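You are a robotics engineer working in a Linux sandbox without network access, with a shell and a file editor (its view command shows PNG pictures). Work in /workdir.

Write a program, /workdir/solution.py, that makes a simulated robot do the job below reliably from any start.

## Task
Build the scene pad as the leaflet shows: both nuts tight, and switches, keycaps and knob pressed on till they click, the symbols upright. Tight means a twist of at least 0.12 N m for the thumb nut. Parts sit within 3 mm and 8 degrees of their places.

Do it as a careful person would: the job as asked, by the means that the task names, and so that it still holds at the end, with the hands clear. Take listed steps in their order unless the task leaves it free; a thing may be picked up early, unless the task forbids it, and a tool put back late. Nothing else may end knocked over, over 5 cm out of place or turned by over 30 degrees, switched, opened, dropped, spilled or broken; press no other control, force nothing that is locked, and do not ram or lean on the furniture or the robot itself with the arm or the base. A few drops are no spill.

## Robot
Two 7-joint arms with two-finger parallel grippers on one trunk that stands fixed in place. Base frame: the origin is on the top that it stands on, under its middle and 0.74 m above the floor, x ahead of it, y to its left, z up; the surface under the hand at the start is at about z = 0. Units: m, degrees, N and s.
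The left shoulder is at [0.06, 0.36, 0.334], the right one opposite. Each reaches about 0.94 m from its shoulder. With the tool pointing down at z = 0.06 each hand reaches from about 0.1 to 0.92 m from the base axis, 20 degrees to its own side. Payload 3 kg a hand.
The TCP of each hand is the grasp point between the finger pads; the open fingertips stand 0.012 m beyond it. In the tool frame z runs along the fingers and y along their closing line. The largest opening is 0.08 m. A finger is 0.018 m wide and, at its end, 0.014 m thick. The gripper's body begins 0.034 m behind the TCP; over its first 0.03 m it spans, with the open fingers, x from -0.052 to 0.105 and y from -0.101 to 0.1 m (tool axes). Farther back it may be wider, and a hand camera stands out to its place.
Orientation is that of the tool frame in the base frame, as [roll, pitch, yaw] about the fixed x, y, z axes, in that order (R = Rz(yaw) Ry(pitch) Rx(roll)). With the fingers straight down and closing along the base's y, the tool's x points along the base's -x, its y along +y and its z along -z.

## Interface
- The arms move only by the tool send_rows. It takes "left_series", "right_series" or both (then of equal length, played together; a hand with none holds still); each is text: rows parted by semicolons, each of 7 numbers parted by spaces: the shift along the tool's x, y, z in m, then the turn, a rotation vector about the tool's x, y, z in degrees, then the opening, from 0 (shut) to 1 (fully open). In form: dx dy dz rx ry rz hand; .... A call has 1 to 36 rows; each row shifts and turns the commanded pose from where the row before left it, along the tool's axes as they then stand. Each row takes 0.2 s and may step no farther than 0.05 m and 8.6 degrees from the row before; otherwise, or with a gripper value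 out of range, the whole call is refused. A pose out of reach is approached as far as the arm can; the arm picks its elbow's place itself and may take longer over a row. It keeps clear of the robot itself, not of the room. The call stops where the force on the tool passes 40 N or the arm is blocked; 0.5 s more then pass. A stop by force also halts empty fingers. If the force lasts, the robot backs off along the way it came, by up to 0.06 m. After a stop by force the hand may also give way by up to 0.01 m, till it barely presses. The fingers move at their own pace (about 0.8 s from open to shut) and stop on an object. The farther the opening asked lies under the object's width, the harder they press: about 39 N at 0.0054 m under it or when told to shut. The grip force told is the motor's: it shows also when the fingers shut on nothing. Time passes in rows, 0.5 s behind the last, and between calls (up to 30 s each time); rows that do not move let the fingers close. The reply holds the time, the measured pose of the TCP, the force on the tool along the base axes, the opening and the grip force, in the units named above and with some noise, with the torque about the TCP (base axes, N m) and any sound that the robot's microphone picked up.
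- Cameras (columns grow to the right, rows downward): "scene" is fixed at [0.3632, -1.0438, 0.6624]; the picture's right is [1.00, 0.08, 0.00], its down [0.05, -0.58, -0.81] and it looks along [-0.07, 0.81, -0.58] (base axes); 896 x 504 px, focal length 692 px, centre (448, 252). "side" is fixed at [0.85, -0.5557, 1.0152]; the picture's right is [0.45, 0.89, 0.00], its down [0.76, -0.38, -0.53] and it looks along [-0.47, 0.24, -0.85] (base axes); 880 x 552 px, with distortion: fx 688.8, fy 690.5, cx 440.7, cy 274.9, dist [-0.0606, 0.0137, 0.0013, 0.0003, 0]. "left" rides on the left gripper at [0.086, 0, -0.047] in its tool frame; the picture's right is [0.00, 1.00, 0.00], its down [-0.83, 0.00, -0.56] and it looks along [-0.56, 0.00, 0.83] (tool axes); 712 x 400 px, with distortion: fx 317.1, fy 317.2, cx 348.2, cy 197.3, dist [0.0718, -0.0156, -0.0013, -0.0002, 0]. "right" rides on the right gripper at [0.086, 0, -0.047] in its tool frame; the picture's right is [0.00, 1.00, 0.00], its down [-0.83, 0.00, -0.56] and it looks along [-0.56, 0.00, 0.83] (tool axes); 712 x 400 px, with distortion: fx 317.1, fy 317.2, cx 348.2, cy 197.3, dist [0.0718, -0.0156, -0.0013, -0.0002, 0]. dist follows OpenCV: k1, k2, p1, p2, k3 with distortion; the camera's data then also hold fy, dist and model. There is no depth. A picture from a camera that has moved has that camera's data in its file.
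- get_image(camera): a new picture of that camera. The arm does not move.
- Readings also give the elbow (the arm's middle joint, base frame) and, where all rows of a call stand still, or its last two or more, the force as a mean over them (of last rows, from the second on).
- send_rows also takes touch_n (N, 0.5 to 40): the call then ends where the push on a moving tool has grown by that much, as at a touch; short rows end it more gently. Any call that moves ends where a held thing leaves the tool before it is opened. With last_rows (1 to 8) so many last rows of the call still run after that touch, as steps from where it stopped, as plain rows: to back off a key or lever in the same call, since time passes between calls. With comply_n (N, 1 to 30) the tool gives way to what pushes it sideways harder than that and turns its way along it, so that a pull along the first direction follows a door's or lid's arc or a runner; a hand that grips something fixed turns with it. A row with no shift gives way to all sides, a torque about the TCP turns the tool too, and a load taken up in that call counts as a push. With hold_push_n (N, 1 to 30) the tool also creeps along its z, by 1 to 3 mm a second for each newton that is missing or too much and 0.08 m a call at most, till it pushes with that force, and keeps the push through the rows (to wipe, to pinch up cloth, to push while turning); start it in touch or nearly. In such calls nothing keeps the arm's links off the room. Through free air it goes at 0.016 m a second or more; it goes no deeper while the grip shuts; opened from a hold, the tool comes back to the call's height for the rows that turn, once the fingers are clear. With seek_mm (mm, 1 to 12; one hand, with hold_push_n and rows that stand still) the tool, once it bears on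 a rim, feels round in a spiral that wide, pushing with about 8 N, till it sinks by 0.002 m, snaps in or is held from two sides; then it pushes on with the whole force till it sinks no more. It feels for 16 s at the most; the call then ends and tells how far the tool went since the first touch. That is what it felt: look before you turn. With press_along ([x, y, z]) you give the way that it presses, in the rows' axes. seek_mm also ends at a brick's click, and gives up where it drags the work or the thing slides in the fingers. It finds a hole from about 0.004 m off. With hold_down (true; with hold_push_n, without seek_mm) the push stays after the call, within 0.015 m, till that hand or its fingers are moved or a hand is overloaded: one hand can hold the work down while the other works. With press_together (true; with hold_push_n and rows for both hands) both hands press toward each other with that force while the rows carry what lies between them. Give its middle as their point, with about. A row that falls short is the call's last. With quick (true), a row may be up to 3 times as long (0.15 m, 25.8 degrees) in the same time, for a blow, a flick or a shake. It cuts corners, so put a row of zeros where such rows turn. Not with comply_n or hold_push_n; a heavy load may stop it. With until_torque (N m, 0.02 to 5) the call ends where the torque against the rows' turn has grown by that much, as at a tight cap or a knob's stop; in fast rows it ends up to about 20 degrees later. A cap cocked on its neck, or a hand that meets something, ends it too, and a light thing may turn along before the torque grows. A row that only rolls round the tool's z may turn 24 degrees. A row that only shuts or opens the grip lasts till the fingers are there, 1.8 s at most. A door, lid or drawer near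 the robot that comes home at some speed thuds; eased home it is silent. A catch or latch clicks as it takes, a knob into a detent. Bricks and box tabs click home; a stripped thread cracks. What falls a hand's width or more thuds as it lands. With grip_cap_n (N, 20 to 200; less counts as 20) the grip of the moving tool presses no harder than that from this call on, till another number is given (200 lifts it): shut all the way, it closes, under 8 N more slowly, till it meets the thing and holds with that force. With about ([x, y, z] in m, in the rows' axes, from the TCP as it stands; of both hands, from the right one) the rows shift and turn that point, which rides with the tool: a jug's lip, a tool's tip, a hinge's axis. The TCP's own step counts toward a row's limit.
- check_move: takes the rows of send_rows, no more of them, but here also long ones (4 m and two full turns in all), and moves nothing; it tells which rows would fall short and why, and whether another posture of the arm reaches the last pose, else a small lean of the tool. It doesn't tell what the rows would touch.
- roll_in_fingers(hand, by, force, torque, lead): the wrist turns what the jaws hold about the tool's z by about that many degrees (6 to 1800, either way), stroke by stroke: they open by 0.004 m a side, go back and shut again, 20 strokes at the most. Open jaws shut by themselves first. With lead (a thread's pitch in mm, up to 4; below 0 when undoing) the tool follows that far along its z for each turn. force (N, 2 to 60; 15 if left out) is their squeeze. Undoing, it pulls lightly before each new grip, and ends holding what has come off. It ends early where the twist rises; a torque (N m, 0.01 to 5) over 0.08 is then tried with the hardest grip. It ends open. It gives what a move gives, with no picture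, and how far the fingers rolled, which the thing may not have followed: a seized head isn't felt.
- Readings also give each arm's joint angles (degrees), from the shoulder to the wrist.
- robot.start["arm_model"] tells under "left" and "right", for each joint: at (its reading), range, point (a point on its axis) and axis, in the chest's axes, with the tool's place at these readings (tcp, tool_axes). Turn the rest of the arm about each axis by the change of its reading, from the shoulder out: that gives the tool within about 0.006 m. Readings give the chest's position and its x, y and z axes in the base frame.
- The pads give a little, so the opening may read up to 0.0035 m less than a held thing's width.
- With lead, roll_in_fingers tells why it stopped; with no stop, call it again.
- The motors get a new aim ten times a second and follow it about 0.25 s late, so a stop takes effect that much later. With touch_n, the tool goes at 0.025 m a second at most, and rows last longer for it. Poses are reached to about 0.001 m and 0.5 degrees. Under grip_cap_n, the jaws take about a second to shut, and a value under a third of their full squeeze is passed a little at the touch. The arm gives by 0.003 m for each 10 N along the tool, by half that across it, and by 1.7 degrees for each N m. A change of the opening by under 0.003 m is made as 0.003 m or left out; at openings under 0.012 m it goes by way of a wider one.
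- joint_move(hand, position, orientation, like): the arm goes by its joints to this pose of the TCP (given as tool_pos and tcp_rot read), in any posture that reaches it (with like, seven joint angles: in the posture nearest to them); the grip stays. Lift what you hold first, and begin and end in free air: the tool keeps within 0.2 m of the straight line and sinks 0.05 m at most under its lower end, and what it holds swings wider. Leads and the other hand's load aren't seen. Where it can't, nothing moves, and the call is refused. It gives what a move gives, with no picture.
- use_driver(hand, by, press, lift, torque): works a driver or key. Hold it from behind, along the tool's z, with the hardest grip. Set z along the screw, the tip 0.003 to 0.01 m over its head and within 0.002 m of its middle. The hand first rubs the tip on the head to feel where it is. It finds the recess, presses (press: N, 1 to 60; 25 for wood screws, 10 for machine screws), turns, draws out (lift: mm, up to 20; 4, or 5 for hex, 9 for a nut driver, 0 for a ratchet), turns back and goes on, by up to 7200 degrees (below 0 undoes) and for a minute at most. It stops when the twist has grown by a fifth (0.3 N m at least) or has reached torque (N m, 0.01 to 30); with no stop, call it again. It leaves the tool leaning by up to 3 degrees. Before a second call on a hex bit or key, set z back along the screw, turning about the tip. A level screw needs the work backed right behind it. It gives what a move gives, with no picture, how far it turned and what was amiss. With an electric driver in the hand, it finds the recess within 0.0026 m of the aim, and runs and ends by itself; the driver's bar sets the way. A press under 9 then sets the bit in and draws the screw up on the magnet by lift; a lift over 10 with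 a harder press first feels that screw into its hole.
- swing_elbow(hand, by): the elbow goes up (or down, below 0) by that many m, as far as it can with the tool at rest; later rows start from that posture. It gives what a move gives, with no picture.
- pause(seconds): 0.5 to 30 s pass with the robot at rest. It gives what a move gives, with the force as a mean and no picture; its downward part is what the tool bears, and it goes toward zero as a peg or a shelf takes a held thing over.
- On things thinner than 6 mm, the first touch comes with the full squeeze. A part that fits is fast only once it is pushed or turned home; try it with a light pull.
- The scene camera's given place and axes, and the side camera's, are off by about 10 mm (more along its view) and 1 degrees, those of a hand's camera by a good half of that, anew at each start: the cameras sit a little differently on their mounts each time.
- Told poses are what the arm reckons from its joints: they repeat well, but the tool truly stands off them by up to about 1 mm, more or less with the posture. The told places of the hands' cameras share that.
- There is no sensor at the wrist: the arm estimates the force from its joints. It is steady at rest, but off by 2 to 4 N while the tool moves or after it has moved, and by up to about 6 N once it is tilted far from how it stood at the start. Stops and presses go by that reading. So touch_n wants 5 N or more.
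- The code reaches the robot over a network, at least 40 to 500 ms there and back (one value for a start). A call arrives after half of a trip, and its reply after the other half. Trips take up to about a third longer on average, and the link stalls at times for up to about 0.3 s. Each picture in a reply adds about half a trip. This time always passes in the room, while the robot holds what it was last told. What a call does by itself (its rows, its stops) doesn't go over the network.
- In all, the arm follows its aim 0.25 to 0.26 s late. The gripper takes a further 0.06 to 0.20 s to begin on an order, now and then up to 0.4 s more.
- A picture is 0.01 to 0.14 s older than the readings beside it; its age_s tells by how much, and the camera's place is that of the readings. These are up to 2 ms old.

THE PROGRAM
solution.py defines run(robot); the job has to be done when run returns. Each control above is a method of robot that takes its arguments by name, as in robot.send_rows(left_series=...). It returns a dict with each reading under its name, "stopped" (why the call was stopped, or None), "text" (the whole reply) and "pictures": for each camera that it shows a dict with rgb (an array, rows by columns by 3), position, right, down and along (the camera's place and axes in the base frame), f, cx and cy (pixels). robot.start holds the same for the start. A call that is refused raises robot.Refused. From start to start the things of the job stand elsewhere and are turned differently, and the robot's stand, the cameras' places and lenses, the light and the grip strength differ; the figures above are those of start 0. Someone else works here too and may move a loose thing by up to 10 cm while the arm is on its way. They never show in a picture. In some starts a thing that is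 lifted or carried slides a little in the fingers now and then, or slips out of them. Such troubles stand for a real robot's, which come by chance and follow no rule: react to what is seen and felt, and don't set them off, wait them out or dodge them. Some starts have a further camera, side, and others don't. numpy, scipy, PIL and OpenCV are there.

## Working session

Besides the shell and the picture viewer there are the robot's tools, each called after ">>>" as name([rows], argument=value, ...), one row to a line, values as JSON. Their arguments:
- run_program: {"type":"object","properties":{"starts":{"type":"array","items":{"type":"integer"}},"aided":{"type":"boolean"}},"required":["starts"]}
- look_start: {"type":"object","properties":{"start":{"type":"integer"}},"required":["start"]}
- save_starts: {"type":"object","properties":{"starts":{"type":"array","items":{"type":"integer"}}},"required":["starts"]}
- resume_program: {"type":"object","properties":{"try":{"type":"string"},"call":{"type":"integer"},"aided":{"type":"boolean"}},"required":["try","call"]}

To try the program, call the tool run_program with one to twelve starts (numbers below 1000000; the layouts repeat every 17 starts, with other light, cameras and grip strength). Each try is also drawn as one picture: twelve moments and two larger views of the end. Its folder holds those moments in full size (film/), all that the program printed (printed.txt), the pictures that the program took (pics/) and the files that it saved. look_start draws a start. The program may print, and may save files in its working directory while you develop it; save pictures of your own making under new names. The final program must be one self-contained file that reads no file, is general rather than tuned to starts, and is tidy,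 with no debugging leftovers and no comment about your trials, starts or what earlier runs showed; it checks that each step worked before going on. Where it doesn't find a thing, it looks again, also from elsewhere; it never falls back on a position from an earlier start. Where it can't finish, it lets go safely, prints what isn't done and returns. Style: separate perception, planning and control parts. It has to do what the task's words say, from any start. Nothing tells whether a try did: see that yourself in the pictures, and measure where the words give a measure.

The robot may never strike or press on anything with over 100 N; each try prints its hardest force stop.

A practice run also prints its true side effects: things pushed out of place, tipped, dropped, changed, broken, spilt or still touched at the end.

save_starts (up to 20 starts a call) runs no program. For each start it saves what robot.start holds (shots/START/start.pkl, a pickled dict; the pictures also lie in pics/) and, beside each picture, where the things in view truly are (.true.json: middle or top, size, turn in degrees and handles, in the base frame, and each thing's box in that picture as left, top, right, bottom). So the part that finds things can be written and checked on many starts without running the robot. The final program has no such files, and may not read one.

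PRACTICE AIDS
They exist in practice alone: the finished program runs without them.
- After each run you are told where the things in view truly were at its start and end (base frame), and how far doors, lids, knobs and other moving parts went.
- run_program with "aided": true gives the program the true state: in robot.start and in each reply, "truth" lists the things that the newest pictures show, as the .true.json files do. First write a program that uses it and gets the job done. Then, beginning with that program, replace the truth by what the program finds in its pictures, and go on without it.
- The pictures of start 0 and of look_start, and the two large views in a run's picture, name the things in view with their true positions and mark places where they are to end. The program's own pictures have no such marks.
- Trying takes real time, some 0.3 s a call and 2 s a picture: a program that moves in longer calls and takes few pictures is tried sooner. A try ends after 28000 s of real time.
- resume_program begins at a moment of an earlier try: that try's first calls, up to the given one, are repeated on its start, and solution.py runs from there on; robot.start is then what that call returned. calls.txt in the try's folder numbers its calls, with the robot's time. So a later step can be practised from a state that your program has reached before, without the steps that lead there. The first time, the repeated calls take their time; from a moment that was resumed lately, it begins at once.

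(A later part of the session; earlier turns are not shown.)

```bash
cd /workdir; cat src/c_watch.py src/d_kin.py src/e_room.py
```

```text
PAD_BOX = np.array([176, 76, 16]) * MM
LOOK_ALIKES = {"nut": ["pause"], "pause": ["nut"], "knob": ["stop"], "stop": ["knob"], "switch": ["record"],
               "record": ["switch"]}


class Bench:
    """What is known about the table: the pad, the leaflet, the loose parts and the ground not yet searched."""

    def __init__(self, leaflet, pad):
        self.leaflet, self.pad = leaflet, pad
        self.mounted = []
        self.sheets = {"board": None, "plate": None}        # those that lie loose, with their poses once seen
        self.rest = None                                    # where the plate lay on its rails
        self.blobs = []
        self.suspect = None                                 # where something went missing
        self.search_anew()

    def search_anew(self):
        cells = ground((0, 0), 0.52, 0.04).reshape(-1, 3)
        cells = apply(self.pad, cells[(np.abs(cells[:, 1]) < 0.34) & (np.abs(cells[:, :2]) > (0.12, 0.07)).any(1)])
        x, y, _ = apply(inv(self.leaflet), cells).T
        self.unseen = cells[(np.abs(x) > LEAFLET_WIDTH / 2 + 0.03) | (y < -0.03)] * [1, 1, 0]

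    def note(self, view):
        """Replaces what was known by what the view shows, as far as it shows it well."""
        eye = place_of(view.camera)
        self.note_sheets(view)
        view = view.without(box_corners(self.pad, PAD_BOX), box_corners(self.pad, (0.155, 0.05, 0.04)))
        for pose in self.sheets.values():
            if pose is not None:
                view.hide(box_corners(pose, (*SHEET, PLATE_THICK), 2 * MM))

        def shown(places):
            around = np.reshape(places, (-1, 1, 3)) + square(36, z=8)
            near = (np.abs(around - eye)[..., :2] < min(1.5 * eye[2], 0.33)).all((1, 2))
            return near & view.plan(np.ones(view.hidden.shape, np.uint8), around).all(1)

        fresh = blobs(view)
        kept = []
        for old in self.blobs:
            twins = [k for k, new in enumerate(fresh) if norm(new.place - old.place) < 0.018]
            if twins and fresh[twins[0]].distance > 1.3 * old.distance:
                fresh[twins[0]] = old
            elif not twins and not shown(old.place)[0]:
                kept.append(old)
        self.blobs = kept + fresh
        if len(self.unseen):
            self.unseen = self.unseen[~shown(self.unseen)]

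    def note_sheets(self, view):
        eye = place_of(view.camera)
        for name in self.sheets:
            if eye[2] > 0.2:
                stencil = sheet_stencil(SHEET_COLOURS[name], 10)
                pose, score = best_match([view], stencil, eye, min(1.6 * eye[2], 0.7), 5 * MM, range(0, 180, 6))
                if score > 0.75:
                    self.sheets[name] = raised(pose, 8 * MM)

    def leads(self, kind, unlikely=False):
        """Rough poses at which such a part may lie, the likeliest first."""
        if kind.name in SHEET_COLOURS:
            return [pose for pose in [self.sheets.get(kind.name)] if pose is not None]
        names = [kind.name] + LOOK_ALIKES.get(kind.name, [])
        names += [name for name in SMALL_KINDS if unlikely and name not in names]
        nearest_first = sorted(self.blobs, key=lambda blob: norm(blob.place - place_of(self.pad)))
        return [frame(blob.place) for name in names for blob in nearest_first if blob.name == name]

    def neighbours(self, part):
        """Kinds and rough poses of the small parts that lie close to this one, the nearest first."""
        others = [(SMALL_KINDS[blob.name], frame(blob.place)) for blob in self.blobs]
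        return sorted((pair for pair in others if 0.015 < apart(pair[1], part) < 0.13), key=lambda pair: apart(pair[1], part))

    def next_to_search(self):
        """The unseen place nearest to the suspect one, or else to the pad; it then counts as searched."""
        middle = place_of(self.pad) if self.suspect is None else self.suspect
        place = self.unseen[norm(self.unseen - middle, axis=1).argmin()]
        self.unseen = self.unseen[norm(self.unseen - place, axis=1) > 0.06]
        return place

    def taken(self, kind, pose):
        self.blobs = [blob for blob in self.blobs if apart(frame(blob.place), pose) > 0.015]
        self.sheets.pop(kind.name, None)
        self.suspect = None
        if kind is PLATE and self.rest is None and pose[2, 3] > 8 * MM:
            self.rest = pose

    def laid_down(self, kind, pose):
        if kind.name in SHEET_COLOURS:
            self.sheets[kind.name] = pose
        else:
            self.blobs.append(Blob(place_of(pose) * [1, 1, 0], kind.name, 0.2))

    def dropped(self, kind, place):
        """A part fell near this place: the search starts there."""
        if kind.name in SHEET_COLOURS:
            self.sheets[kind.name] = None
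        self.search_anew()
        self.suspect = place * [1, 1, 0]

    def clutter(self, but=None):
        """Balls that stand for what lies on the table, without the part at the given pose."""
        balls = [(*blob.place[:2], 0.006, 0.0125) for blob in self.blobs
                 if but is None or norm(blob.place[:2] - but[:2, 3]) > 0.015]
        balls += [(*apply(self.pad, (*pin, 0.031)), 0.006) for pin in STUDS + [SHAFT] * bool(self.mounted)]
        balls += [(*apply(self.pad @ seat.pose, (0, 0, seat.kind.size[2] - 0.007)), 0.0105) for seat in self.mounted[2:]]
        slabs = [(self.pad, PAD_BOX, 0.003)] + [(self.pad, SHEET, PLATE_Z - 0.01)] * (len(self.mounted) >= 2)
        slabs += [(pose, SHEET, 0.0) for pose in self.sheets.values()
                  if pose is not None and (but is None or apart(pose, but) > 0.03)]
        for pose, size, height in slabs:
            places = np.meshgrid(*(np.linspace(-0.5, 0.5, count) * (side - 0.018) for side, count in zip(size, (12, 4))))
            balls += [(*apply(pose, (x, y, height)), 0.01) for x, y in zip(*map(np.ravel, places))]
        rest, ahead = (self.sheets.get("plate"), 0.14) if self.rest is None else (self.rest, 0.04)
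        if rest is not None:                                # its rails may lie to either side till the plate is seen closely
            balls += [(*apply(rest, (x, y, 0))[:2], 0.006, 0.007) for x in (-0.045, 0.045) for y in np.arange(-0.135, ahead, 0.01)]
        return np.array(balls)

    @property
    def top(self):
        """The edges and the stencil of the pad as far as it is built."""
        if len(self.mounted) >= 2:
            return partial(built_edges, self.mounted), sheet_stencil("orange", PLATE_Z / MM)
        if self.mounted:
            return covered_base_edges, sheet_stencil("green", DECK_Z / MM)
        return base_edges, BASE_STENCIL

    def track_pad(self, views, wide=False):
        """Measures the pad anew, since it slides easily. Tells whether it was found."""
        edges, stencil = self.top
        guess = level(*place_of(self.pad), yaw_of(self.pad))
        if wide:
            yaws = yaw_of(guess) + np.arange(-60, 61, 4)
            guess = best_match(views, stencil, place_of(guess), 0.25, 3 * MM, yaws)[0]
        for reaches, needed in (((5, 3, 2, 1.5), 0.7), ((20, 15, 10, 7, 5, 3, 2, 1.5), 0.5)):
            sighting = settle(edges, views, guess, (4 * MM, 4 * MM, 1.5 * MM, 0.3, 0.3, 3), reaches)
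            if sighting.support > needed and sighting.count > 24:
                self.pad = sighting.pose
                return True
        return False


# ======================================================================================================
# Planning: the arms' kinematics and the room around them
# ======================================================================================================

def beads(start, end, radius, count):
    return [(*point, radius) for point in np.linspace(start, end, count)]


SHOULDER = np.array([0.06, -0.36, 0.334])                   # of the right arm; the left is its mirror image
UPPER_ARM, FOREARM = np.array([0.0825, 0, 0.316]), np.array([-0.0825, 0, 0.384])
WRIST_OFFSET, WRIST_TO_TCP = 0.088, 0.207
MIRROR = np.diag([1.0, -1, 1, 1])

# Balls (x, y, z, radius) that fill each link, in the frame of the joint that moves it.
LINK_BALLS = [np.array(balls) for balls in (
    beads((0, 0, -0.19), (0, 0, -0.13), 0.056, 3) + beads((0, -0.02, -0.09), (0, -0.07, 0), 0.057, 3),
    beads((0, 0, 0), (0, 0.07, 0), 0.057, 3) + beads((0, 0.03, 0.07), (0, 0, 0.18), 0.057, 3),
    beads((0, 0, 0.22), (0.0825, 0.055, 0.316), 0.056, 4),
    beads((0, 0, 0), (0, -0.055, 0), 0.055, 2) + beads((-0.04, -0.03, 0.05), (-0.0825, 0, 0.11), 0.056, 2),
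    beads((0, 0, -0.24), (0, 0.015, -0.19), 0.055, 2) + beads((0, 0.055, -0.15), (0, 0.09, -0.06), 0.032, 4)
    + [(0, 0.08, 0, 0.05), (0, 0.045, 0, 0.05)],
    [(0, 0, 0, 0.048), (-0.044, 0, -0.005, 0.045)] + beads((-0.088, 0, -0.035), (-0.088, 0, 0.03), 0.046, 3),
)]
HAND_BALLS = np.array(
    beads((0, -0.08, -0.055), (0, 0.08, -0.055), 0.025, 7) + beads((0, -0.075, -0.08), (0, 0.075, -0.08), 0.028, 6)
    + beads((0, -0.075, -0.125), (0, 0.075, -0.125), 0.022, 2) + beads((0, 0, -0.115), (0, 0, -0.15), 0.045, 2)
    + beads((-0.046, -0.012, -0.051), (-0.046, 0.012, -0.051), 0.008, 2) + [(-0.034, 0, -0.066, 0.019)]
    + beads((0.094, -0.009, -0.062), (0.094, 0.009, -0.062), 0.012, 2) + [(0.06, 0, -0.08, 0.012), (0.09, 0, -0.072, 0.015)]
    + beads((0, -0.025, -0.022), (0, 0.025, -0.022), 0.014, 3) + beads((0, -0.018, 0), (0, 0.018, 0), 0.012, 3))
FINGER_BALLS = 6                                            # the last of the hand's
FOOT_BALLS = np.array(
    beads((0, 0, 0.005), (0, 0, 0.089), 0.0688, 4) + [(0, 0, 0.134, 0.0665)] + beads((-0.054, 0, 0.081), (-0.069, 0, 0.049), 0.064, 2)
    + beads((-0.003, -0.0685, 0), (-0.135, -0.046, 0), 0.0143, 8) + beads((-0.003, 0.0685, 0), (-0.135, 0.046, 0), 0.0143, 8)
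) + [*SHOULDER[:2], 0, 0]
MAST_BALLS = np.array(
    beads((0, 0, 0.005), (0, 0, 0.04), 0.052, 2) + beads((0.04, 0, 0.085), (-0.11, 0, 0.085), 0.032, 6)
    + beads((-0.005, 0, 0.11), (-0.17, 0, 0.85), 0.027, 22) + [(-0.17, 0, 0.85, 0.15)])
NO_LOAD = np.zeros((0, 4))
PERCH = np.array([47.0, -20, 0, 70, 0, 152, 0])             # high over the shoulder; the camera overlooks the table
FIRST_BALL = np.cumsum([0] + [len(balls) for balls in LINK_BALLS + [HAND_BALLS]])


class Chain:
    """Forward and closed-form inverse kinematics of one arm, for many postures at once."""

    def __init__(self, side, ranges):
        self.mirror = MIRROR if side == "left" else np.eye(4)
        self.low, self.high = np.array(ranges, float).T
        self.foot = FOOT_BALLS * np.diag(self.mirror)

    def _links(self, q):
        steps = (frame(SHOULDER) @ turn("z", q[..., 0]), turn("y", q[..., 1]), turn("z", q[..., 2]),
                 frame(UPPER_ARM) @ turn("y", q[..., 3]), frame(FOREARM) @ turn("z", q[..., 4]),
                 turn("y", q[..., 5]), shift(-WRIST_OFFSET, 0, WRIST_TO_TCP) @ turn("z", q[..., 6]))
        return list(itertools.accumulate(steps, np.matmul))

    def tool(self, q):
        return self.mirror @ self._links(np.asarray(q, float))[-1] @ self.mirror

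    def balls(self, q, load=NO_LOAD):
        """The balls of the links, the hand and its load, in that order: postures x balls x 4."""
        links = self._links(np.atleast_2d(q))
        sets = LINK_BALLS + [np.r_[HAND_BALLS, load * np.diag(self.mirror)]]
        middles = np.concatenate([balls[:, :3] @ link[:, :3, :3].transpose(0, 2, 1) + link[:, None, :3, 3]
                                  for link, balls in zip(links, sets)], 1)
        radii = np.broadcast_to(np.concatenate(sets)[:, 3:], middles.shape[:2] + (1,))
        return np.concatenate([middles, radii], 2) * np.diag(self.mirror)

    def slack(self, q):
        """Degrees to the nearest end of any joint's range."""
        return np.minimum(q - self.low, self.high - q).min(-1)

    def postures(self, pose, step=4.0):
        """All postures that reach the pose, sampled along the last joint."""
        q7 = np.tile(np.arange(self.low[6], self.high[6], step), 4)
        wrist_way, shoulder_way = np.repeat([[1, 1, -1, -1], [1, -1, 1, -1]], len(q7) // 4, axis=1)
        wrist = self.mirror @ pose @ self.mirror @ turn("z", -q7) @ shift(WRIST_OFFSET, 0, -WRIST_TO_TCP)
        back = np.einsum("nji,nj->ni", wrist[:, :3, :3], SHOULDER - wrist[:, :3, 3])
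        upper, fore = norm(UPPER_ARM), norm(FOREARM)
        with np.errstate(invalid="ignore"):
            bend = np.arccos(((back ** 2).sum(1) - upper ** 2 - fore ** 2) / (2 * upper * fore))
            q4 = np.degrees(bend + np.arccos(UPPER_ARM @ FOREARM / (upper * fore)))
            wanted = -FOREARM - turn("y", -q4)[:, :3, :3] @ UPPER_ARM
            swing = np.arccos(wanted[:, 2] / np.hypot(back[:, 0], back[:, 2]))
        q6 = np.degrees(wrist_way * swing - np.arctan2(back[:, 0], back[:, 2]))
        seen = np.einsum("nij,nj->ni", turn("y", q6)[:, :3, :3], back)
        q5 = np.degrees(np.arctan2(0, wanted[:, 0]) - np.arctan2(seen[:, 1], seen[:, 0]))
        r = wrist @ turn("y", -q6) @ turn("z", -q5) @ turn("y", -q4)
        q1 = np.degrees(np.arctan2(shoulder_way * r[:, 1, 2], shoulder_way * r[:, 0, 2]))
        q2 = np.degrees(shoulder_way * np.arccos(np.clip(r[:, 2, 2], -1, 1)))
        q3 = np.degrees(np.arctan2(shoulder_way * r[:, 2, 1], -shoulder_way * r[:, 2, 0]))
        q = np.c_[wrap(q1), q2, wrap(q3), q4, wrap(q5), wrap(q6 - 90) + 90, q7]
        return q[self.slack(q) > 0]

    def follow(self, q, pose):
        """The posture that small joint steps reach from q when the tool is led to the pose."""
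        q = np.array(q, float)
        for _ in range(25):
            tools = self.tool(q + np.r_[np.zeros((1, 7)), 0.01 * np.eye(7)])
            misses = inv(tools) @ pose
            misses = np.c_[misses[:, :3, 3] / 0.004, Rotation.from_matrix(misses[:, :3, :3]).as_rotvec(degrees=True)]
            if norm(misses[0]) < 0.02:
                return q
            slope = (misses[0] - misses[1:]).T / 0.01
            for _ in range(2):
                step = slope.T @ np.linalg.solve(slope @ slope.T + 1e-3 * np.eye(6), misses[0])
                slope = slope * np.where(step > 0, q < self.high - 3, q > self.low + 3)
            q = np.clip(q + step * min(1.0, 8 / (np.abs(step).max() + 1e-9)), self.low + 2, self.high - 2)
        return None


def ball_gaps(balls, others):
    """Smallest gap for each posture between its balls and the others, which stand still or move with it."""
    if others.ndim == 2:
        distances = cdist(balls[..., :3].reshape(-1, 3), others[:, :3]).reshape(*balls.shape[:2], -1)
    else:
        distances = norm(balls[:, :, None, :3] - others[:, None, :, :3], axis=-1)
    return (distances - balls[:, :, None, 3] - others[..., None, :, 3]).min((1, 2))


TRAVEL_FLOOR = 0.055
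BERTH = 0.032                                               # the robot keeps its hands at least that far from itself
ELBOW_ROOM = 0.17                                           # what any arm needs round its shoulder to turn
JOINT_WEIGHTS = np.array([1, 1.5, 1, 1, 0.7, 0.7, 0.2])


class Room:
    """Where the arms may go.

    At first they stay high and over the ground that the robot covered at the start. Once the leaflet is found,
    they keep off it and in front of its back, where a wall may be.
    """

    def __init__(self, arms):
        self.arms, self.leaflet, self.clutter = arms, None, None
        self.at_start = np.r_[self.robot_balls(), [[*SHOULDER * (1, way, 1), ELBOW_ROOM] for way in (1, -1)]]
        self.fence = self._fence(turn("z", np.arange(0, 360, 10.0))[:, :3, 0], 0.02)

    def _fence(self, normals, slack):
        return np.c_[normals, (self.at_start[:, :3] @ normals.T + self.at_start[:, 3:]).max(0) + slack]

    def robot_balls(self, without=None):
        """The mast and the arms. Once the room is furnished, the arm that doesn't work waits on its perch."""
        resting = without is not None and self.leaflet is not None
        return np.concatenate([MAST_BALLS] + [np.r_[arm.chain.foot, arm.chain.balls(PERCH if resting else arm.q)[0]]
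                                              for arm in self.arms if arm is not without])

    def in_the_way(self, arm, q):
        """The balls of the robot that can hide the table from this arm's camera."""
        return np.r_[self.robot_balls(without=arm), arm.chain.foot, arm.chain.balls(q)[0, :FIRST_BALL[6]]]

    def furnish(self, leaflet, backward):
        corners = leaflet_corners(leaflet)
        self.leaflet = ConvexHull(corners).equations
        self.fence = self._fence(backward[None], 0.0)
        self.fence[0, 3] = max(self.fence[0, 3], (corners @ backward).max() - 0.02)

    def clearance(self, arm, q, load=NO_LOAD, at_work=False):
        """For each posture, the smallest gap that is left beyond the margins; below zero it isn't safe.

        The arm travels high over the clutter and well away from the robot; at work it may come close to both.
        """
        balls = arm.chain.balls(q, load)
        middles, radii, heights = balls[..., :3], balls[..., 3], balls[..., 2] - balls[..., 3]
        _, shoulder, _, elbow, forearm, wrist, hand, held = FIRST_BALL
        other, berth = self.robot_balls(without=arm), BERTH + (0.0 if at_work else 0.009)
        gaps = [((self.fence[:, 3] - middles @ self.fence[:, :3].T).min(2) - radii).min(1),
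                ball_gaps(balls[:, shoulder:], other[:len(MAST_BALLS)]) - (0.0 if at_work else 0.012),
                ball_gaps(balls[:, shoulder:], other[len(MAST_BALLS):]) - berth,
                ball_gaps(balls[:, forearm:], arm.chain.foot) - berth,
                ball_gaps(balls[:, forearm + 2:], balls[:, :shoulder]) - berth,
                ball_gaps(balls[:, wrist:], balls[:, shoulder:elbow - 2]) - berth * 0.7,
                ball_gaps(balls[:, hand:], balls[:, elbow:wrist - 2]),
                heights[:, shoulder:hand].min(1) - TRAVEL_FLOOR]
        if self.leaflet is not None:
            gaps.append(((middles @ self.leaflet[:, :3].T + self.leaflet[:, 3]).max(2) - radii).min(1) - 0.015)
        if not at_work:
            gaps.append(heights[:, forearm:].min(1) - (LEAFLET_HEIGHT + 0.03 if self.leaflet is None else TRAVEL_FLOOR))
        elif self.clutter is not None:
            body = slice(hand, held - FINGER_BALLS)
            gaps.append(ball_gaps(balls[:, body], self.clutter) - 0.002)
        return np.min(gaps, 0)

    def awkwardness(self, arm, q, load=NO_LOAD, at_work=False):
        """A cost for each posture: infinite if it isn't safe, low with the elbow up, a straight wrist and room."""
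        q = np.atleast_2d(q)
        clearance, slack = self.clearance(arm, q, load, at_work), arm.chain.slack(q)
        cost = (0.3 * np.abs(q[:, 2]) + 0.4 * np.maximum(0, np.abs(q[:, 4]) - 45) + np.maximum(0, q[:, 3] - 160)
                + 3 * np.maximum(0, 8 - slack) + 2000 * np.maximum(0, 0.012 - clearance))
        return np.where((clearance > 0) & (slack > 1.5), cost, np.inf)

    def posture(self, arm, hover, work=None, load=NO_LOAD):
        """The best posture to travel to at the hovering pose, from which the tool can go on to work; and its cost."""
        above, below = arm.chain.postures(hover), arm.chain.postures(hover if work is None else work)
        if not len(above) or not len(below):
            return None, np.inf
        costs = self.awkwardness(arm, above, load)
        if work is not None:
            leaps = cdist(above, below, "chebyshev")
            onward = self.awkwardness(arm, below, load, True) + np.where(leaps < 60, np.maximum(0, leaps - 25), np.inf)
            costs = np.maximum(costs, onward.min(1))
        costs += 0.04 * np.abs(above - arm.q).sum(1)
        return (above[costs.argmin()], costs.min()) if np.isfinite(costs.min()) else (None, np.inf)

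    def hand_room(self, tool):
        """The gap that any hand at this pose has to the mast and the arms' feet, beyond what it must keep."""
        hand = np.c_[apply(tool, HAND_BALLS[:, :3]), HAND_BALLS[:, 3]][None]
        return min(ball_gaps(hand, MAST_BALLS)[0], *(ball_gaps(hand, arm.chain.foot)[0] - BERTH for arm in self.arms))

    def straight_way(self, arm, goal, load):
        """Tool poses that lead gently along a straight line to the goal posture; None if the arm can't follow it."""
        tools = arm.chain.tool(np.linspace(arm.q, goal, 30))
        start, end = tools[[0, -1]]
        yaw = np.diff(np.unwrap([yaw_of(tool) for tool in tools], period=360)).sum()
        lean = [frame(rotation=pose[:3, :3]) for pose in (start, turn("z", -yaw) @ end)]
        count = int(max(norm(place_of(end) - place_of(start)) / 0.024, (abs(yaw) + norm(untwist(inv(lean[0]) @ lean[1]))) / 8))
        poses = [frame(place_of(start) + share * (place_of(end) - place_of(start))) @ turn("z", share * yaw) @ blend(*lean, share)
                 for share in np.linspace(0, 1, count + 2)]
        postures = [arm.q]
        for pose in poses[1:]:
            postures.append(arm.chain.follow(postures[-1], pose))
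            if postures[-1] is None:
                return None
        self.clutter = None
        if (self.clearance(arm, np.array(postures[1:]), load, True) > 0).all() and np.abs(postures[-1] - goal).max() < 70:
            return poses

    def routes(self, arm, goal, load, dice):
        """Yields lists of postures that lead to the goal along free, straight joint paths, shortest first."""
        start = arm.q
        needed = min(0.0, self.clearance(arm, start, load)[0] - 2 * MM)

        def free(a, b):
            postures = np.linspace(a, b, int(np.abs(b - a).max() / 2.5) + 2)
            least = np.minimum(0, needed + np.abs(postures - start).max(1) * 0.5 * MM)
            return all((self.clearance(arm, postures[::stride], load) >= least[::stride]).all()
                       for stride in (6, 1))

        def length(*way):
            return sum(norm((b - a) * JOINT_WEIGHTS) for a, b in zip(way, way[1:]))

        if free(start, goal):
            yield [goal]
        vias = start + dice.uniform(0, 1, (500, 1)) * (goal - start)
        vias += dice.normal(size=vias.shape) * dice.uniform(5, 40, (500, 1))
        vias = vias[(arm.chain.slack(vias) > 4) & (self.clearance(arm, vias, load) > 5 * MM)]
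        from_start, to_goal = [], []
        for via in sorted(vias, key=lambda via: length(start, via, goal))[:150]:
            ends = free(start, via), free(via, goal)
            if all(ends):
                yield [via, goal]
            elif any(ends):
                (from_start if ends[0] else to_goal).append(via)
        for a, b in sorted(itertools.product(from_start, to_goal), key=lambda pair: length(start, *pair, goal))[:300]:
            if free(a, b):
                yield [a, b, goal]


def legs(chain, start, end):
    """Splits a straight joint path till the tool keeps near the straight line, and not far under it, on each leg."""
    places = chain.tool(np.linspace(start, end, 9))[:, :3, 3]
    astray = norm(places - np.linspace(places[0], places[-1], 9), axis=1).max()
    if astray < 0.14 and places[:, 2].min() > places[[0, -1], 2].min() - 0.035:
        return [end]
    middle = (start + end) / 2
    return legs(chain, start, middle) + legs(chain, middle, end)
```

```bash
cd /workdir; cat src/f_grasp.py src/g_hand.py
```

```text
# ------------------------------------------------------------------------------------------------------
# Where to look from, and how to take and set down a part
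# ------------------------------------------------------------------------------------------------------

MOUNT = frame((0.086, 0, -0.047), Rotation.from_euler("xyz", (-34.2, 0, 90), degrees=True).as_matrix())
TIPS_TO_TOOL = DOWN @ shift(z=-FINGERTIP)
EASY = 90                                                   # a plan that costs less needs no alternative
HOVER = 0.085                                               # height of the TCP over a place of work


def finger_corners(gap):
    """Corners of the two fingers in the tool frame."""
    profile = ((0, FINGERTIP), (0.0145, FINGERTIP), (0.028, -0.03), (0, -0.035))
    return [np.array([(x, way * (gap / 2 + y), z) for x in (-0.0095, 0.0095) for y, z in profile]) for way in (1, -1)]


def looking(point, yaw, lean, distance):
    """The tool pose from which the camera sees the point in its middle, leaning from the vertical toward the yaw."""
    camera = level(*point, yaw) @ DOWN @ turn("y", 34.2 - lean) @ frame(rotation=MOUNT[:3, :3]) @ shift(z=-distance)
    return camera @ inv(MOUNT)


def hovering(kind, tool):
    """The pose, back along the fingers, at which the hand travels to and from a place of work."""
    height = HOVER + 0.01 * (kind is BOARD or kind is PLATE) + 0.08 * max(0.0, -tool[2, 0])
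    return backed(tool, height - tool[2, 3])


def tips_of(tool):
    return apply(tool, (0, 0, FINGERTIP))


def lowest_point(tool):
    """Height of the fingertips, or of the hand's body if that is lower."""
    balls = np.r_[HAND_BALLS[:-FINGER_BALLS], [(x, 0, FINGERTIP, 0) for x in (-0.009, 0.009)]]
    return (apply(tool, balls[:, :3])[:, 2] - balls[:, 3]).min()


def opening_for(kind):
    return min(FULL_OPENING, kind.width + 0.012)


def load_of(kind, held):
    """Balls for a part that has this pose in the tool frame; small parts vanish between the fingers."""
    if kind.name not in SHEET_COLOURS:
        return NO_LOAD
    places = [(x, y, 0) for x in np.linspace(-0.07, 0.07, 8) for y in (-0.019, 0.019)]
    return np.c_[apply(held, places), np.full(len(places), 0.014)]


def fingers_clear(tool, opening, clutter):
    """Whether the open fingers can come straight down to this pose."""
    tips = tool @ shift(z=FINGERTIP)
    x, y, z = apply(inv(level(*place_of(tips), yaw_of(tips))), clutter[:, :3]).T
    lean = 0.016 * tool[2, 0] / tool[2, 2]
    along = np.maximum(np.abs(x - lean / 2) - 0.009 - abs(lean) / 2, 0)
    gaps = np.hypot(along, np.maximum(np.abs(y) - opening / 2 - 0.016, 0))
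    return bool(((gaps > clutter[:, 3]) | (z + clutter[:, 3] < lowest_point(tool) - tips[2, 3] - 0.3 * MM)
                 | (z - clutter[:, 3] > 0.03)).all())


# Ways to get at a part in a corner, with their risks: how the hand leans, how far the fingers reach past the
# part's middle (mm), and how askew they close on a square part.
TILTS = {0: 0, -12: 4, 15: 4, -22: 9, 30: 8, -33: 16, 43: 14, 50: 20, 55: 30, 58: 45}
BITES = {9: 0, 5: 3, 2: 9, -0.5: 20, -2.5: 35, -4: 55}
SKEWS = {0: 0, -11: 8, 11: 8, -22: 22, 22: 22}


def leaning_grips(kind):
    """Pairs of a risk and a grip, the surest first."""
    if kind.name in SHEET_COLOURS:
        return [(risk + yaw / 9, raised(grip, 0.009 * abs(np.sin(np.radians(tilt)))) @ turn("z", yaw) @ turn("y", tilt) @ TIPS_TO_TOOL)
                for tilt, risk in TILTS.items() for grip in kind.grips for yaw in ((0, 90) if kind is BOARD else (0,))]
    grips, round_part = [], kind.turns == 12
    for tilt, bite, skew in itertools.product(TILTS, BITES, (0, 15) if round_part else SKEWS):
        tool = turn("y", tilt) @ TIPS_TO_TOOL
        tool = raised(tool, 0.7 * MM - lowest_point(tool))
        angle = np.radians(abs(tilt)) + 1e-6
        ahead = min(0.009 * np.cos(angle), (kind.waist - tips_of(tool)[2]) / np.tan(angle))
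        short = ahead - bite * MM
        risk = TILTS[tilt] + BITES[bite] + (0 if round_part else SKEWS[skew])
        if (bite > 0 or not round_part) and short + 0.009 * np.cos(angle) > -2 * MM:
            grips += [(risk, turn("z", yaw_of(grip) + skew) @ shift(np.copysign(1, tilt) * short) @ tool) for grip in kind.grips]
    return sorted(grips, key=lambda pair: pair[0])


# How to move a part: the arm, the tool's pose on the part, and the part's pose at its goal.
Plan = namedtuple("Plan", "cost arm grip goal")


class Planner:
    def __init__(self, room, bench):
        self.room, self.bench = room, bench
        self.failed = []                                    # arms, with the poses at which they couldn't take a part

    def outlook(self, arms, point, distance):
        """The arm and posture that see the point most easily, from farther off if need be; or None."""
        self.room.clutter = self.bench.clutter()
        options = []
        for farther, (rank, arm) in itertools.product((0, 0.04, 0.08, 0.14), enumerate(arms)):
            for yaw, lean in itertools.product(range(0, 360, 45), (5, 18, 34.2, 48)):
                q, cost = self.room.posture(arm, looking(point, yaw, lean, distance + farther))
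                if q is not None and self._sees(arm, q, point):
                    options.append((cost + 25 * rank + 0.4 * abs(lean - 30) + 600 * farther, arm, q))
            if options and min(option[0] for option in options) < 30 + 1000 * farther + 25 * rank:
                break
        return min(options, key=lambda option: option[0])[1:] if options else None

    def _sees(self, arm, q, point):
        line = np.linspace(place_of(arm.chain.tool(q) @ MOUNT), point, 20)
        on_leaflet = ((line @ self.room.leaflet[:, :3].T + self.room.leaflet[:, 3]).max(1) < 0.01).any()
        return not on_leaflet and ball_gaps(np.c_[line, np.zeros(20)][None], self.room.in_the_way(arm, q))[0] > 0.012

    def calibration_postures(self, arm):
        """Over the base: one posture with the hand rolled all round, and two off to the sides."""
        self.room.clutter = None

        def over(x, height):
            options = [self.room.posture(arm, self.bench.pad @ level(x, 0, height, yaw) @ DOWN) for yaw in range(0, 360, 45)]
            return min(options, key=lambda option: option[1])[0]

        middle = over(0, 0.13)
        rolled = [] if middle is None else [np.r_[middle[:6], roll] for roll in (85, 0, -85, -170)]
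        postures = rolled + [q for q in (over(-0.06, 0.19), over(0.06, 0.19)) if q is not None]
        return [q for q in postures if self.room.clearance(arm, q)[0] > 0]

    def easiest(self, arm, tools):
        return min(tools, key=lambda tool: self._reach(arm, None, tool))

    def _reach(self, arm, kind, tool, load=NO_LOAD):
        return self.room.posture(arm, hovering(kind, tool), tool, load)[1]

    def _hopeless(self, arm, tool):
        """Whether the arm has failed at a pose much like this one, and with no less room."""
        return any(other is arm and apart(pose, tool) < 0.025 and norm(untwist(inv(pose) @ tool)[3:]) < 13
                   and self.room.hand_room(tool) < self.room.hand_room(pose) + 1.5 * MM for other, pose in self.failed)

    def _takes(self, arms, kind, part, grips):
        """Plans, as yet without a goal, for the first few of the grips (with their risks) that can be made."""
        self.room.clutter = self.bench.clutter(but=part)
        obstacles = np.concatenate([self.room.clutter, MAST_BALLS] + [arm.chain.foot for arm in arms])
        plans = []
        for risk, grip in grips:
            tool = part @ grip
            if len(plans) < 24 and self.room.hand_room(tool) > 0 and fingers_clear(tool, opening_for(kind), obstacles):
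                tried = [Plan(self._reach(arm, kind, tool) + 12 * rank + risk, arm, grip, None)
                         for rank, arm in enumerate(arms) if not self._hopeless(arm, tool)]
                plans += [plan for plan in tried if np.isfinite(plan.cost)]
        return sorted(plans, key=lambda plan: plan.cost)

    def _deliveries(self, kind, takes, goals, fits, weight=1):
        known, plans = {}, []
        for take, goal in itertools.product(takes, goals):
            tool = goal @ take.grip
            key = (take.arm.side, *np.round(tool[:3].ravel(), 3))
            if key not in known:
                known[key] = self._reach(take.arm, kind, tool, load_of(kind, inv(take.grip))) if fits(tool) else np.inf
            plans.append(take._replace(cost=take.cost + weight * known[key], goal=goal))
        return sorted((plan for plan in plans if np.isfinite(plan.cost)), key=lambda plan: plan.cost)

    def to_seat(self, arms, part, seat):
        """Plans that take the part straight to its seat, with the goal in the pad's frame."""
        kind, pad = seat.kind, self.bench.pad
        takes = self._takes(arms, kind, part, [(0, grip @ TIPS_TO_TOOL) for grip in kind.grips])
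        self.room.clutter = None
        goals = [pad @ seat.pose @ turn("z", 360 * k / kind.turns) for k in range(kind.turns)]
        between_rows = kind.name not in ("board", "plate", "nut")
        plans = self._deliveries(kind, takes, goals, lambda tool: not between_rows or abs(tool[:3, 1] @ pad[:3, 1]) > 0.99, 2)
        return [plan._replace(goal=inv(pad) @ plan.goal) for plan in plans]

    def at_seat(self, arms, seat):
        """The easiest way to take hold of a part that stands in its seat."""
        self.room.clutter = None
        grips = [seat.kind.grips[0] @ turn("z", yaw) @ TIPS_TO_TOOL for yaw in (0, 180)]
        plans = [Plan(self._reach(arm, seat.kind, self.bench.pad @ seat.pose @ grip) + 12 * rank, arm, grip, seat.pose)
                 for (rank, arm), grip in itertools.product(enumerate(arms), grips)]
        return min(plans, key=lambda plan: plan.cost)

    def free_spots(self, kind, but=None):
        """Poses for the part on bare table near the pad, where both arms reach it easily; the best first."""
        pad, sheet = self.bench.pad, kind.name in SHEET_COLOURS
        places = apply(pad, ground((0, 0), 0.3, 0.02).reshape(-1, 3) * [1, 0.7, 1]) * [1, 1, 0]
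        spots = np.array([level(*place, yaw_of(pad) + yaw) for place in places for yaw in range(0, 180 if sheet else 1, 30)])

        def room(balls):
            local = (balls[:, :2] - spots[:, None, :2, 3]) @ spots[:, :2, :2]
            return (norm(np.maximum(np.abs(local) - kind.size[:2] / 2, 0), axis=2) - balls[:, 3]).min(1, initial=1.0)

        leaflet = np.array(beads(*leaflet_corners(self.bench.leaflet)[[0, 3]], 0.04, 20))
        free = room(np.r_[self.bench.clutter(but), leaflet]) - 4 * MM
        known = room(np.c_[self.bench.unseen, np.full(len(self.bench.unseen), 0.02)]) > 0
        places = spots[:, :3, 3]
        reaches = cdist(places[:, :2], [SHOULDER[:2], SHOULDER[:2] * (1, -1)])
        strain = np.abs(reaches - np.clip(reaches, 0.36, 0.66)).sum(1) + np.maximum(0, 0.25 - norm(places, axis=1))
        merit = 4 * np.minimum(free, 0.035) - strain - 0.15 * norm(places - place_of(pad), axis=1) + 0.1 * known
        usable = (free > 6 * MM) & (apply(inv(self.bench.leaflet), places)[:, 1] < 0)
        return spots[usable][np.argsort(-merit[usable])[:8]]

    def aside(self, kind, takes, part=None, lie=np.eye(4)):
        """Plans that bring a part, taken in one of these ways, to a free spot and leave it lying so."""
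        self.room.clutter = self.bench.clutter(but=part)
        for spot in self.free_spots(kind, part) if takes else []:
            goals = [spot @ turn("z", yaw) @ lie for yaw in range(0, 360, 180 if kind.name in SHEET_COLOURS else 90)]
            plans = self._deliveries(kind, takes, goals, lambda tool: fingers_clear(tool, opening_for(kind), self.room.clutter))
            if plans:
                return plans
        return []

    def out_of_corner(self, arms, kind, part):
        """Plans that move a part which is hard to get at to a free spot, with the hand leaning if need be."""
        takes = self._takes(arms, kind, part, leaning_grips(kind))
        return next(filter(None, (self.aside(kind, takes[k:k + 4], part) for k in range(0, len(takes), 4))), [])


# ======================================================================================================
# Control
# ======================================================================================================

class Setback(Exception):
    """Something didn't work this time; the job looks again and goes on from what it sees."""


class NoWay(Setback):
    """An arm can't get to where it is wanted."""


class Dropped(Setback):
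    """A part slipped out of the fingers."""

    def __init__(self, kind, place):
        super().__init__(f"the {kind.name} slipped out of the fingers")
        self.kind, self.place = kind, place


class Link:
    """The calls to the robot, its newest readings and the clicks that it has heard."""

    def __init__(self, robot):
        self.robot, self.readings, self.clicks = robot, robot.start, 0

    def call(self, name, **arguments):
        try:
            reply = getattr(self.robot, name)(**arguments)
        except self.robot.Refused as refusal:
            raise NoWay(f"the robot refused an order ({refusal})") from refusal
        if "time_s" in reply:
            self.readings = reply
        self.clicks += any(sound in str(reply.get("heard", "")) for sound in ("snap", "click"))
        return reply


STILL = np.zeros(6)
STIFFNESS = np.array([6500, 6500, 3300])                    # N a metre, of the arm with the tool pointing down


def steps_between(start, end, stride):
    gap = untwist(inv(start) @ end)
    count = max(1, int(np.ceil(max(norm(gap[:3]) / stride, norm(gap[3:]) / 8) - 1e-6)))
    poses = [blend(start, end, k / count) for k in range(count + 1)]
    return [untwist(inv(a) @ b) for a, b in zip(poses, poses[1:])]


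class Arm:
    """One arm with its gripper and camera. Its poses are those that follow from the camera's told place."""

    def __init__(self, link, side):
        self.link, self.side = link, side
        self.chain = Chain(side, link.readings["arm_model"][side]["range"])
        self.mount = MOUNT                                  # of the camera, as it is told
        self.camera_fix = self.reading_fix = np.eye(4)
        self.aim, self.opening = self.pose, FULL_OPENING
        self.kind = self.held = None                        # what the fingers hold, and its pose in the tool frame
        self.held_gap, self.held_well = 0.0, True
        self.idle_force = np.zeros(3)
        self.table_z = 0.0                                  # as the fingertips last felt it

    def read(self, name):
        return np.array(self.link.readings[f"{self.side}_{name}"], float)

    @property
    def q(self):
        return self.read("joint angles")

    @property
    def gap(self):
        return float(self.read("finger_gap"))

    @property
    def told_pose(self):
        return frame(self.read("tool_pos"), Rotation.from_euler("xyz", self.read("tcp_rot"), degrees=True).as_matrix())

    @property
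    def pose(self):
        return self.reading_fix @ self.told_pose

    @property
    def load(self):
        return NO_LOAD if self.kind is None else load_of(self.kind, self.held)

    def look(self):
        view = View(self.link.call("get_image", camera=self.side)["pictures"][self.side], self.camera_fix)
        view.tool = view.told @ inv(self.mount)
        self.reading_fix = view.tool @ inv(self.told_pose)
        for finger in finger_corners(self.gap):
            view.hide(apply(view.tool, finger))
        return view

    def rows(self, steps):
        rows = (" ".join(f"{value:.6f}" for value in (*step, self.opening / FULL_OPENING)) for step in steps)
        return {f"{self.side}_series": "; ".join(rows)}

    def can_reach(self, *poses):
        """Asks the robot whether the tool would get to these poses, one after the other."""
        steps = [untwist(inv(a) @ b) for a, b in zip((self.aim, *poses), poses)]
        return "fall short" not in self.link.robot.check_move(**self.rows(steps))["text"]

    def play(self, steps, **options):
        """Runs the steps as rows. Tells whether they ran to their end; if not, the aim is where the tool got."""
        for first in range(0, len(steps), 36):
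            batch = steps[first:first + 36]
            reply = self.link.call("send_rows", **self.rows(batch), **options)
            ran = not reply["stopped"] and "out of reach" not in reply["text"]
            self.aim = reduce(np.matmul, map(twist, batch), self.aim) if ran else self.pose
            self.check_hold()
            if not ran:
                return False
        return True

    def check_hold(self):
        """Notices when the fingers close further on what they hold, and raises if they shut on nothing."""
        if self.kind and self.gap < self.held_gap - 1.5 * MM:
            self.link.call("pause", seconds=0.6)
            self.held_gap = self.gap
            if self.gap < 1.5 * MM:
                kind, self.kind = self.kind, None
                raise Dropped(kind, place_of(self.pose))

    def move(self, target, stride=0.04):
        if not self.play(steps_between(self.aim, target, stride) + [STILL]):
            if norm(place_of(self.pose) - place_of(target)) > 6 * MM:
                raise NoWay(f"the {self.side} hand was stopped on its way")

    def rise(self, height, stride=0.04):
        self.move(raised(self.aim, height), stride)

    def steer(self, target, tolerance=0.25 * MM, lever=0.03):
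        """Comes down on the target again and again, till the joints' friction leaves the fingertips on it."""
        for attempt in range(6):
            miss = untwist(inv(self.pose) @ target)
            astray = norm((tips_of(target) - tips_of(self.pose))[:2]) + lever * np.radians(abs(miss[5]))
            if astray < tolerance * (1 + 0.15 * attempt) and abs(miss[2]) < 1.5 * MM and norm(miss[3:5]) < 0.9:
                return
            aim = self.aim @ twist(miss * (0.7 if attempt else 1.0))
            above = raised(aim, 4 * MM)
            if not self.play(steps_between(self.aim, above, 0.02) + [STILL] + steps_between(above, aim, 2 * MM) + [STILL]):
                raise NoWay(f"the {self.side} hand was stopped while lining up")

    def touch(self, height, lift=raised):
        """Sinks slowly till the TCP is at that height or something bears it, and tells whether something does.

        The force is only an estimate, so a touch counts when the next try gets no farther.
        """
        start, self.idle_force = self.aim, self.read("force")
        for _ in range(8):
            before = self.pose[2, 3]
            ran = self.play(steps_between(self.aim, lift(self.aim, min(0.0, height - before)), 1.2 * MM) + [STILL], touch_n=5)
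            if ran and self.pose[2, 3] < height + 1.5 * MM:
                return False
            if ran and self.pose[2, 3] > self.aim[2, 3] + 3.5 * MM:    # the robot keeps off itself there
                self.aim = self.pose
                break
            borne = lift(start, self.pose[2, 3] - start[2, 3])
            if ran:
                self.move(borne)
            self.aim = borne
            if before - self.pose[2, 3] < 0.5 * MM:
                break
        return True

    def press(self, force, depth):
        """After a touch, pushes down till it clicks or the force or the depth is reached, and lets up again.

        The hand gives way to the side as it goes, since the arm's spring would otherwise push aslant.
        """
        start, top, clicks = self.aim, self.pose[2, 3], self.link.clicks
        for _ in range(30):
            excess = self.read("force") - self.idle_force - (0, 0, force)
            if excess[2] > -1.5 or top - self.pose[2, 3] > depth or self.link.clicks > clicks:
                break
            step = np.clip(excess / STIFFNESS, np.array([-0.7, -0.7, -1.3]) * MM, np.array([0.7, 0.7, -0.5]) * MM)
            if not self.play(steps_between(self.aim, frame(step) @ self.aim, 2 * MM) + [STILL] * 2):
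                break
        self.move(raised(start, self.pose[2, 3] - start[2, 3]), 4 * MM)

    def grip(self, opening):
        self.opening = opening
        self.play([STILL], grip_cap_n=40)

    def screw(self, degrees, pitch, torque):
        """Turns what is between the fingers, stroke by stroke. Tells how far, and why it stopped early if it did."""
        reply = self.link.call("roll_in_fingers", hand=self.side, by=degrees, lead=pitch / MM, torque=torque, force=40)
        self.aim, self.opening = self.pose, self.gap
        return float(reply["fingers rolled"]), reply["stopped"] or ""

    def swing(self, q):
        """Goes by the joints to a posture, in shorter legs if need be; tells whether the robot took the orders."""
        target, start = self.chain.tool(q), self.q
        angles = Rotation.from_matrix(target[:3, :3]).as_euler("xyz", degrees=True)
        try:
            reply = self.link.call("joint_move", hand=self.side, position=place_of(target).tolist(),
                                   orientation=angles.tolist(), like=np.asarray(q, float).tolist())
        except NoWay:
            return np.abs(q - start).max() > 40 and self.swing((start + q) / 2) and self.swing(q)
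        if reply["stopped"]:
            self.aim = self.pose
            self.check_hold()
            raise Setback(f"the {self.side} arm was stopped on its way")
        self.aim = self.reading_fix @ target
        self.check_hold()
        return True

    def travel(self, room, goal, dice):
        """Goes to a posture along a free route; a part is carried low and gently where that can be done."""
        way = room.straight_way(self, goal, self.load) if self.kind else None
        if way and self.play([untwist(inv(a) @ b) for a, b in zip(way, way[1:])] + [STILL]):
            if np.abs(goal - self.q).max() < 25 or self.swing(goal):
                return
        for _ in range(3):
            start = self.q
            if np.abs(goal - start).max() < 1:
                return
            for route in itertools.islice(room.routes(self, goal, self.load, dice), 8):
                way = [start] + route
                if all(self.swing(q) for a, b in zip(way, way[1:]) for q in legs(self.chain, a, b)):
                    return
                if np.abs(self.q - start).max() > 1:
                    break
        raise NoWay(f"the {self.side} arm found no way")
```

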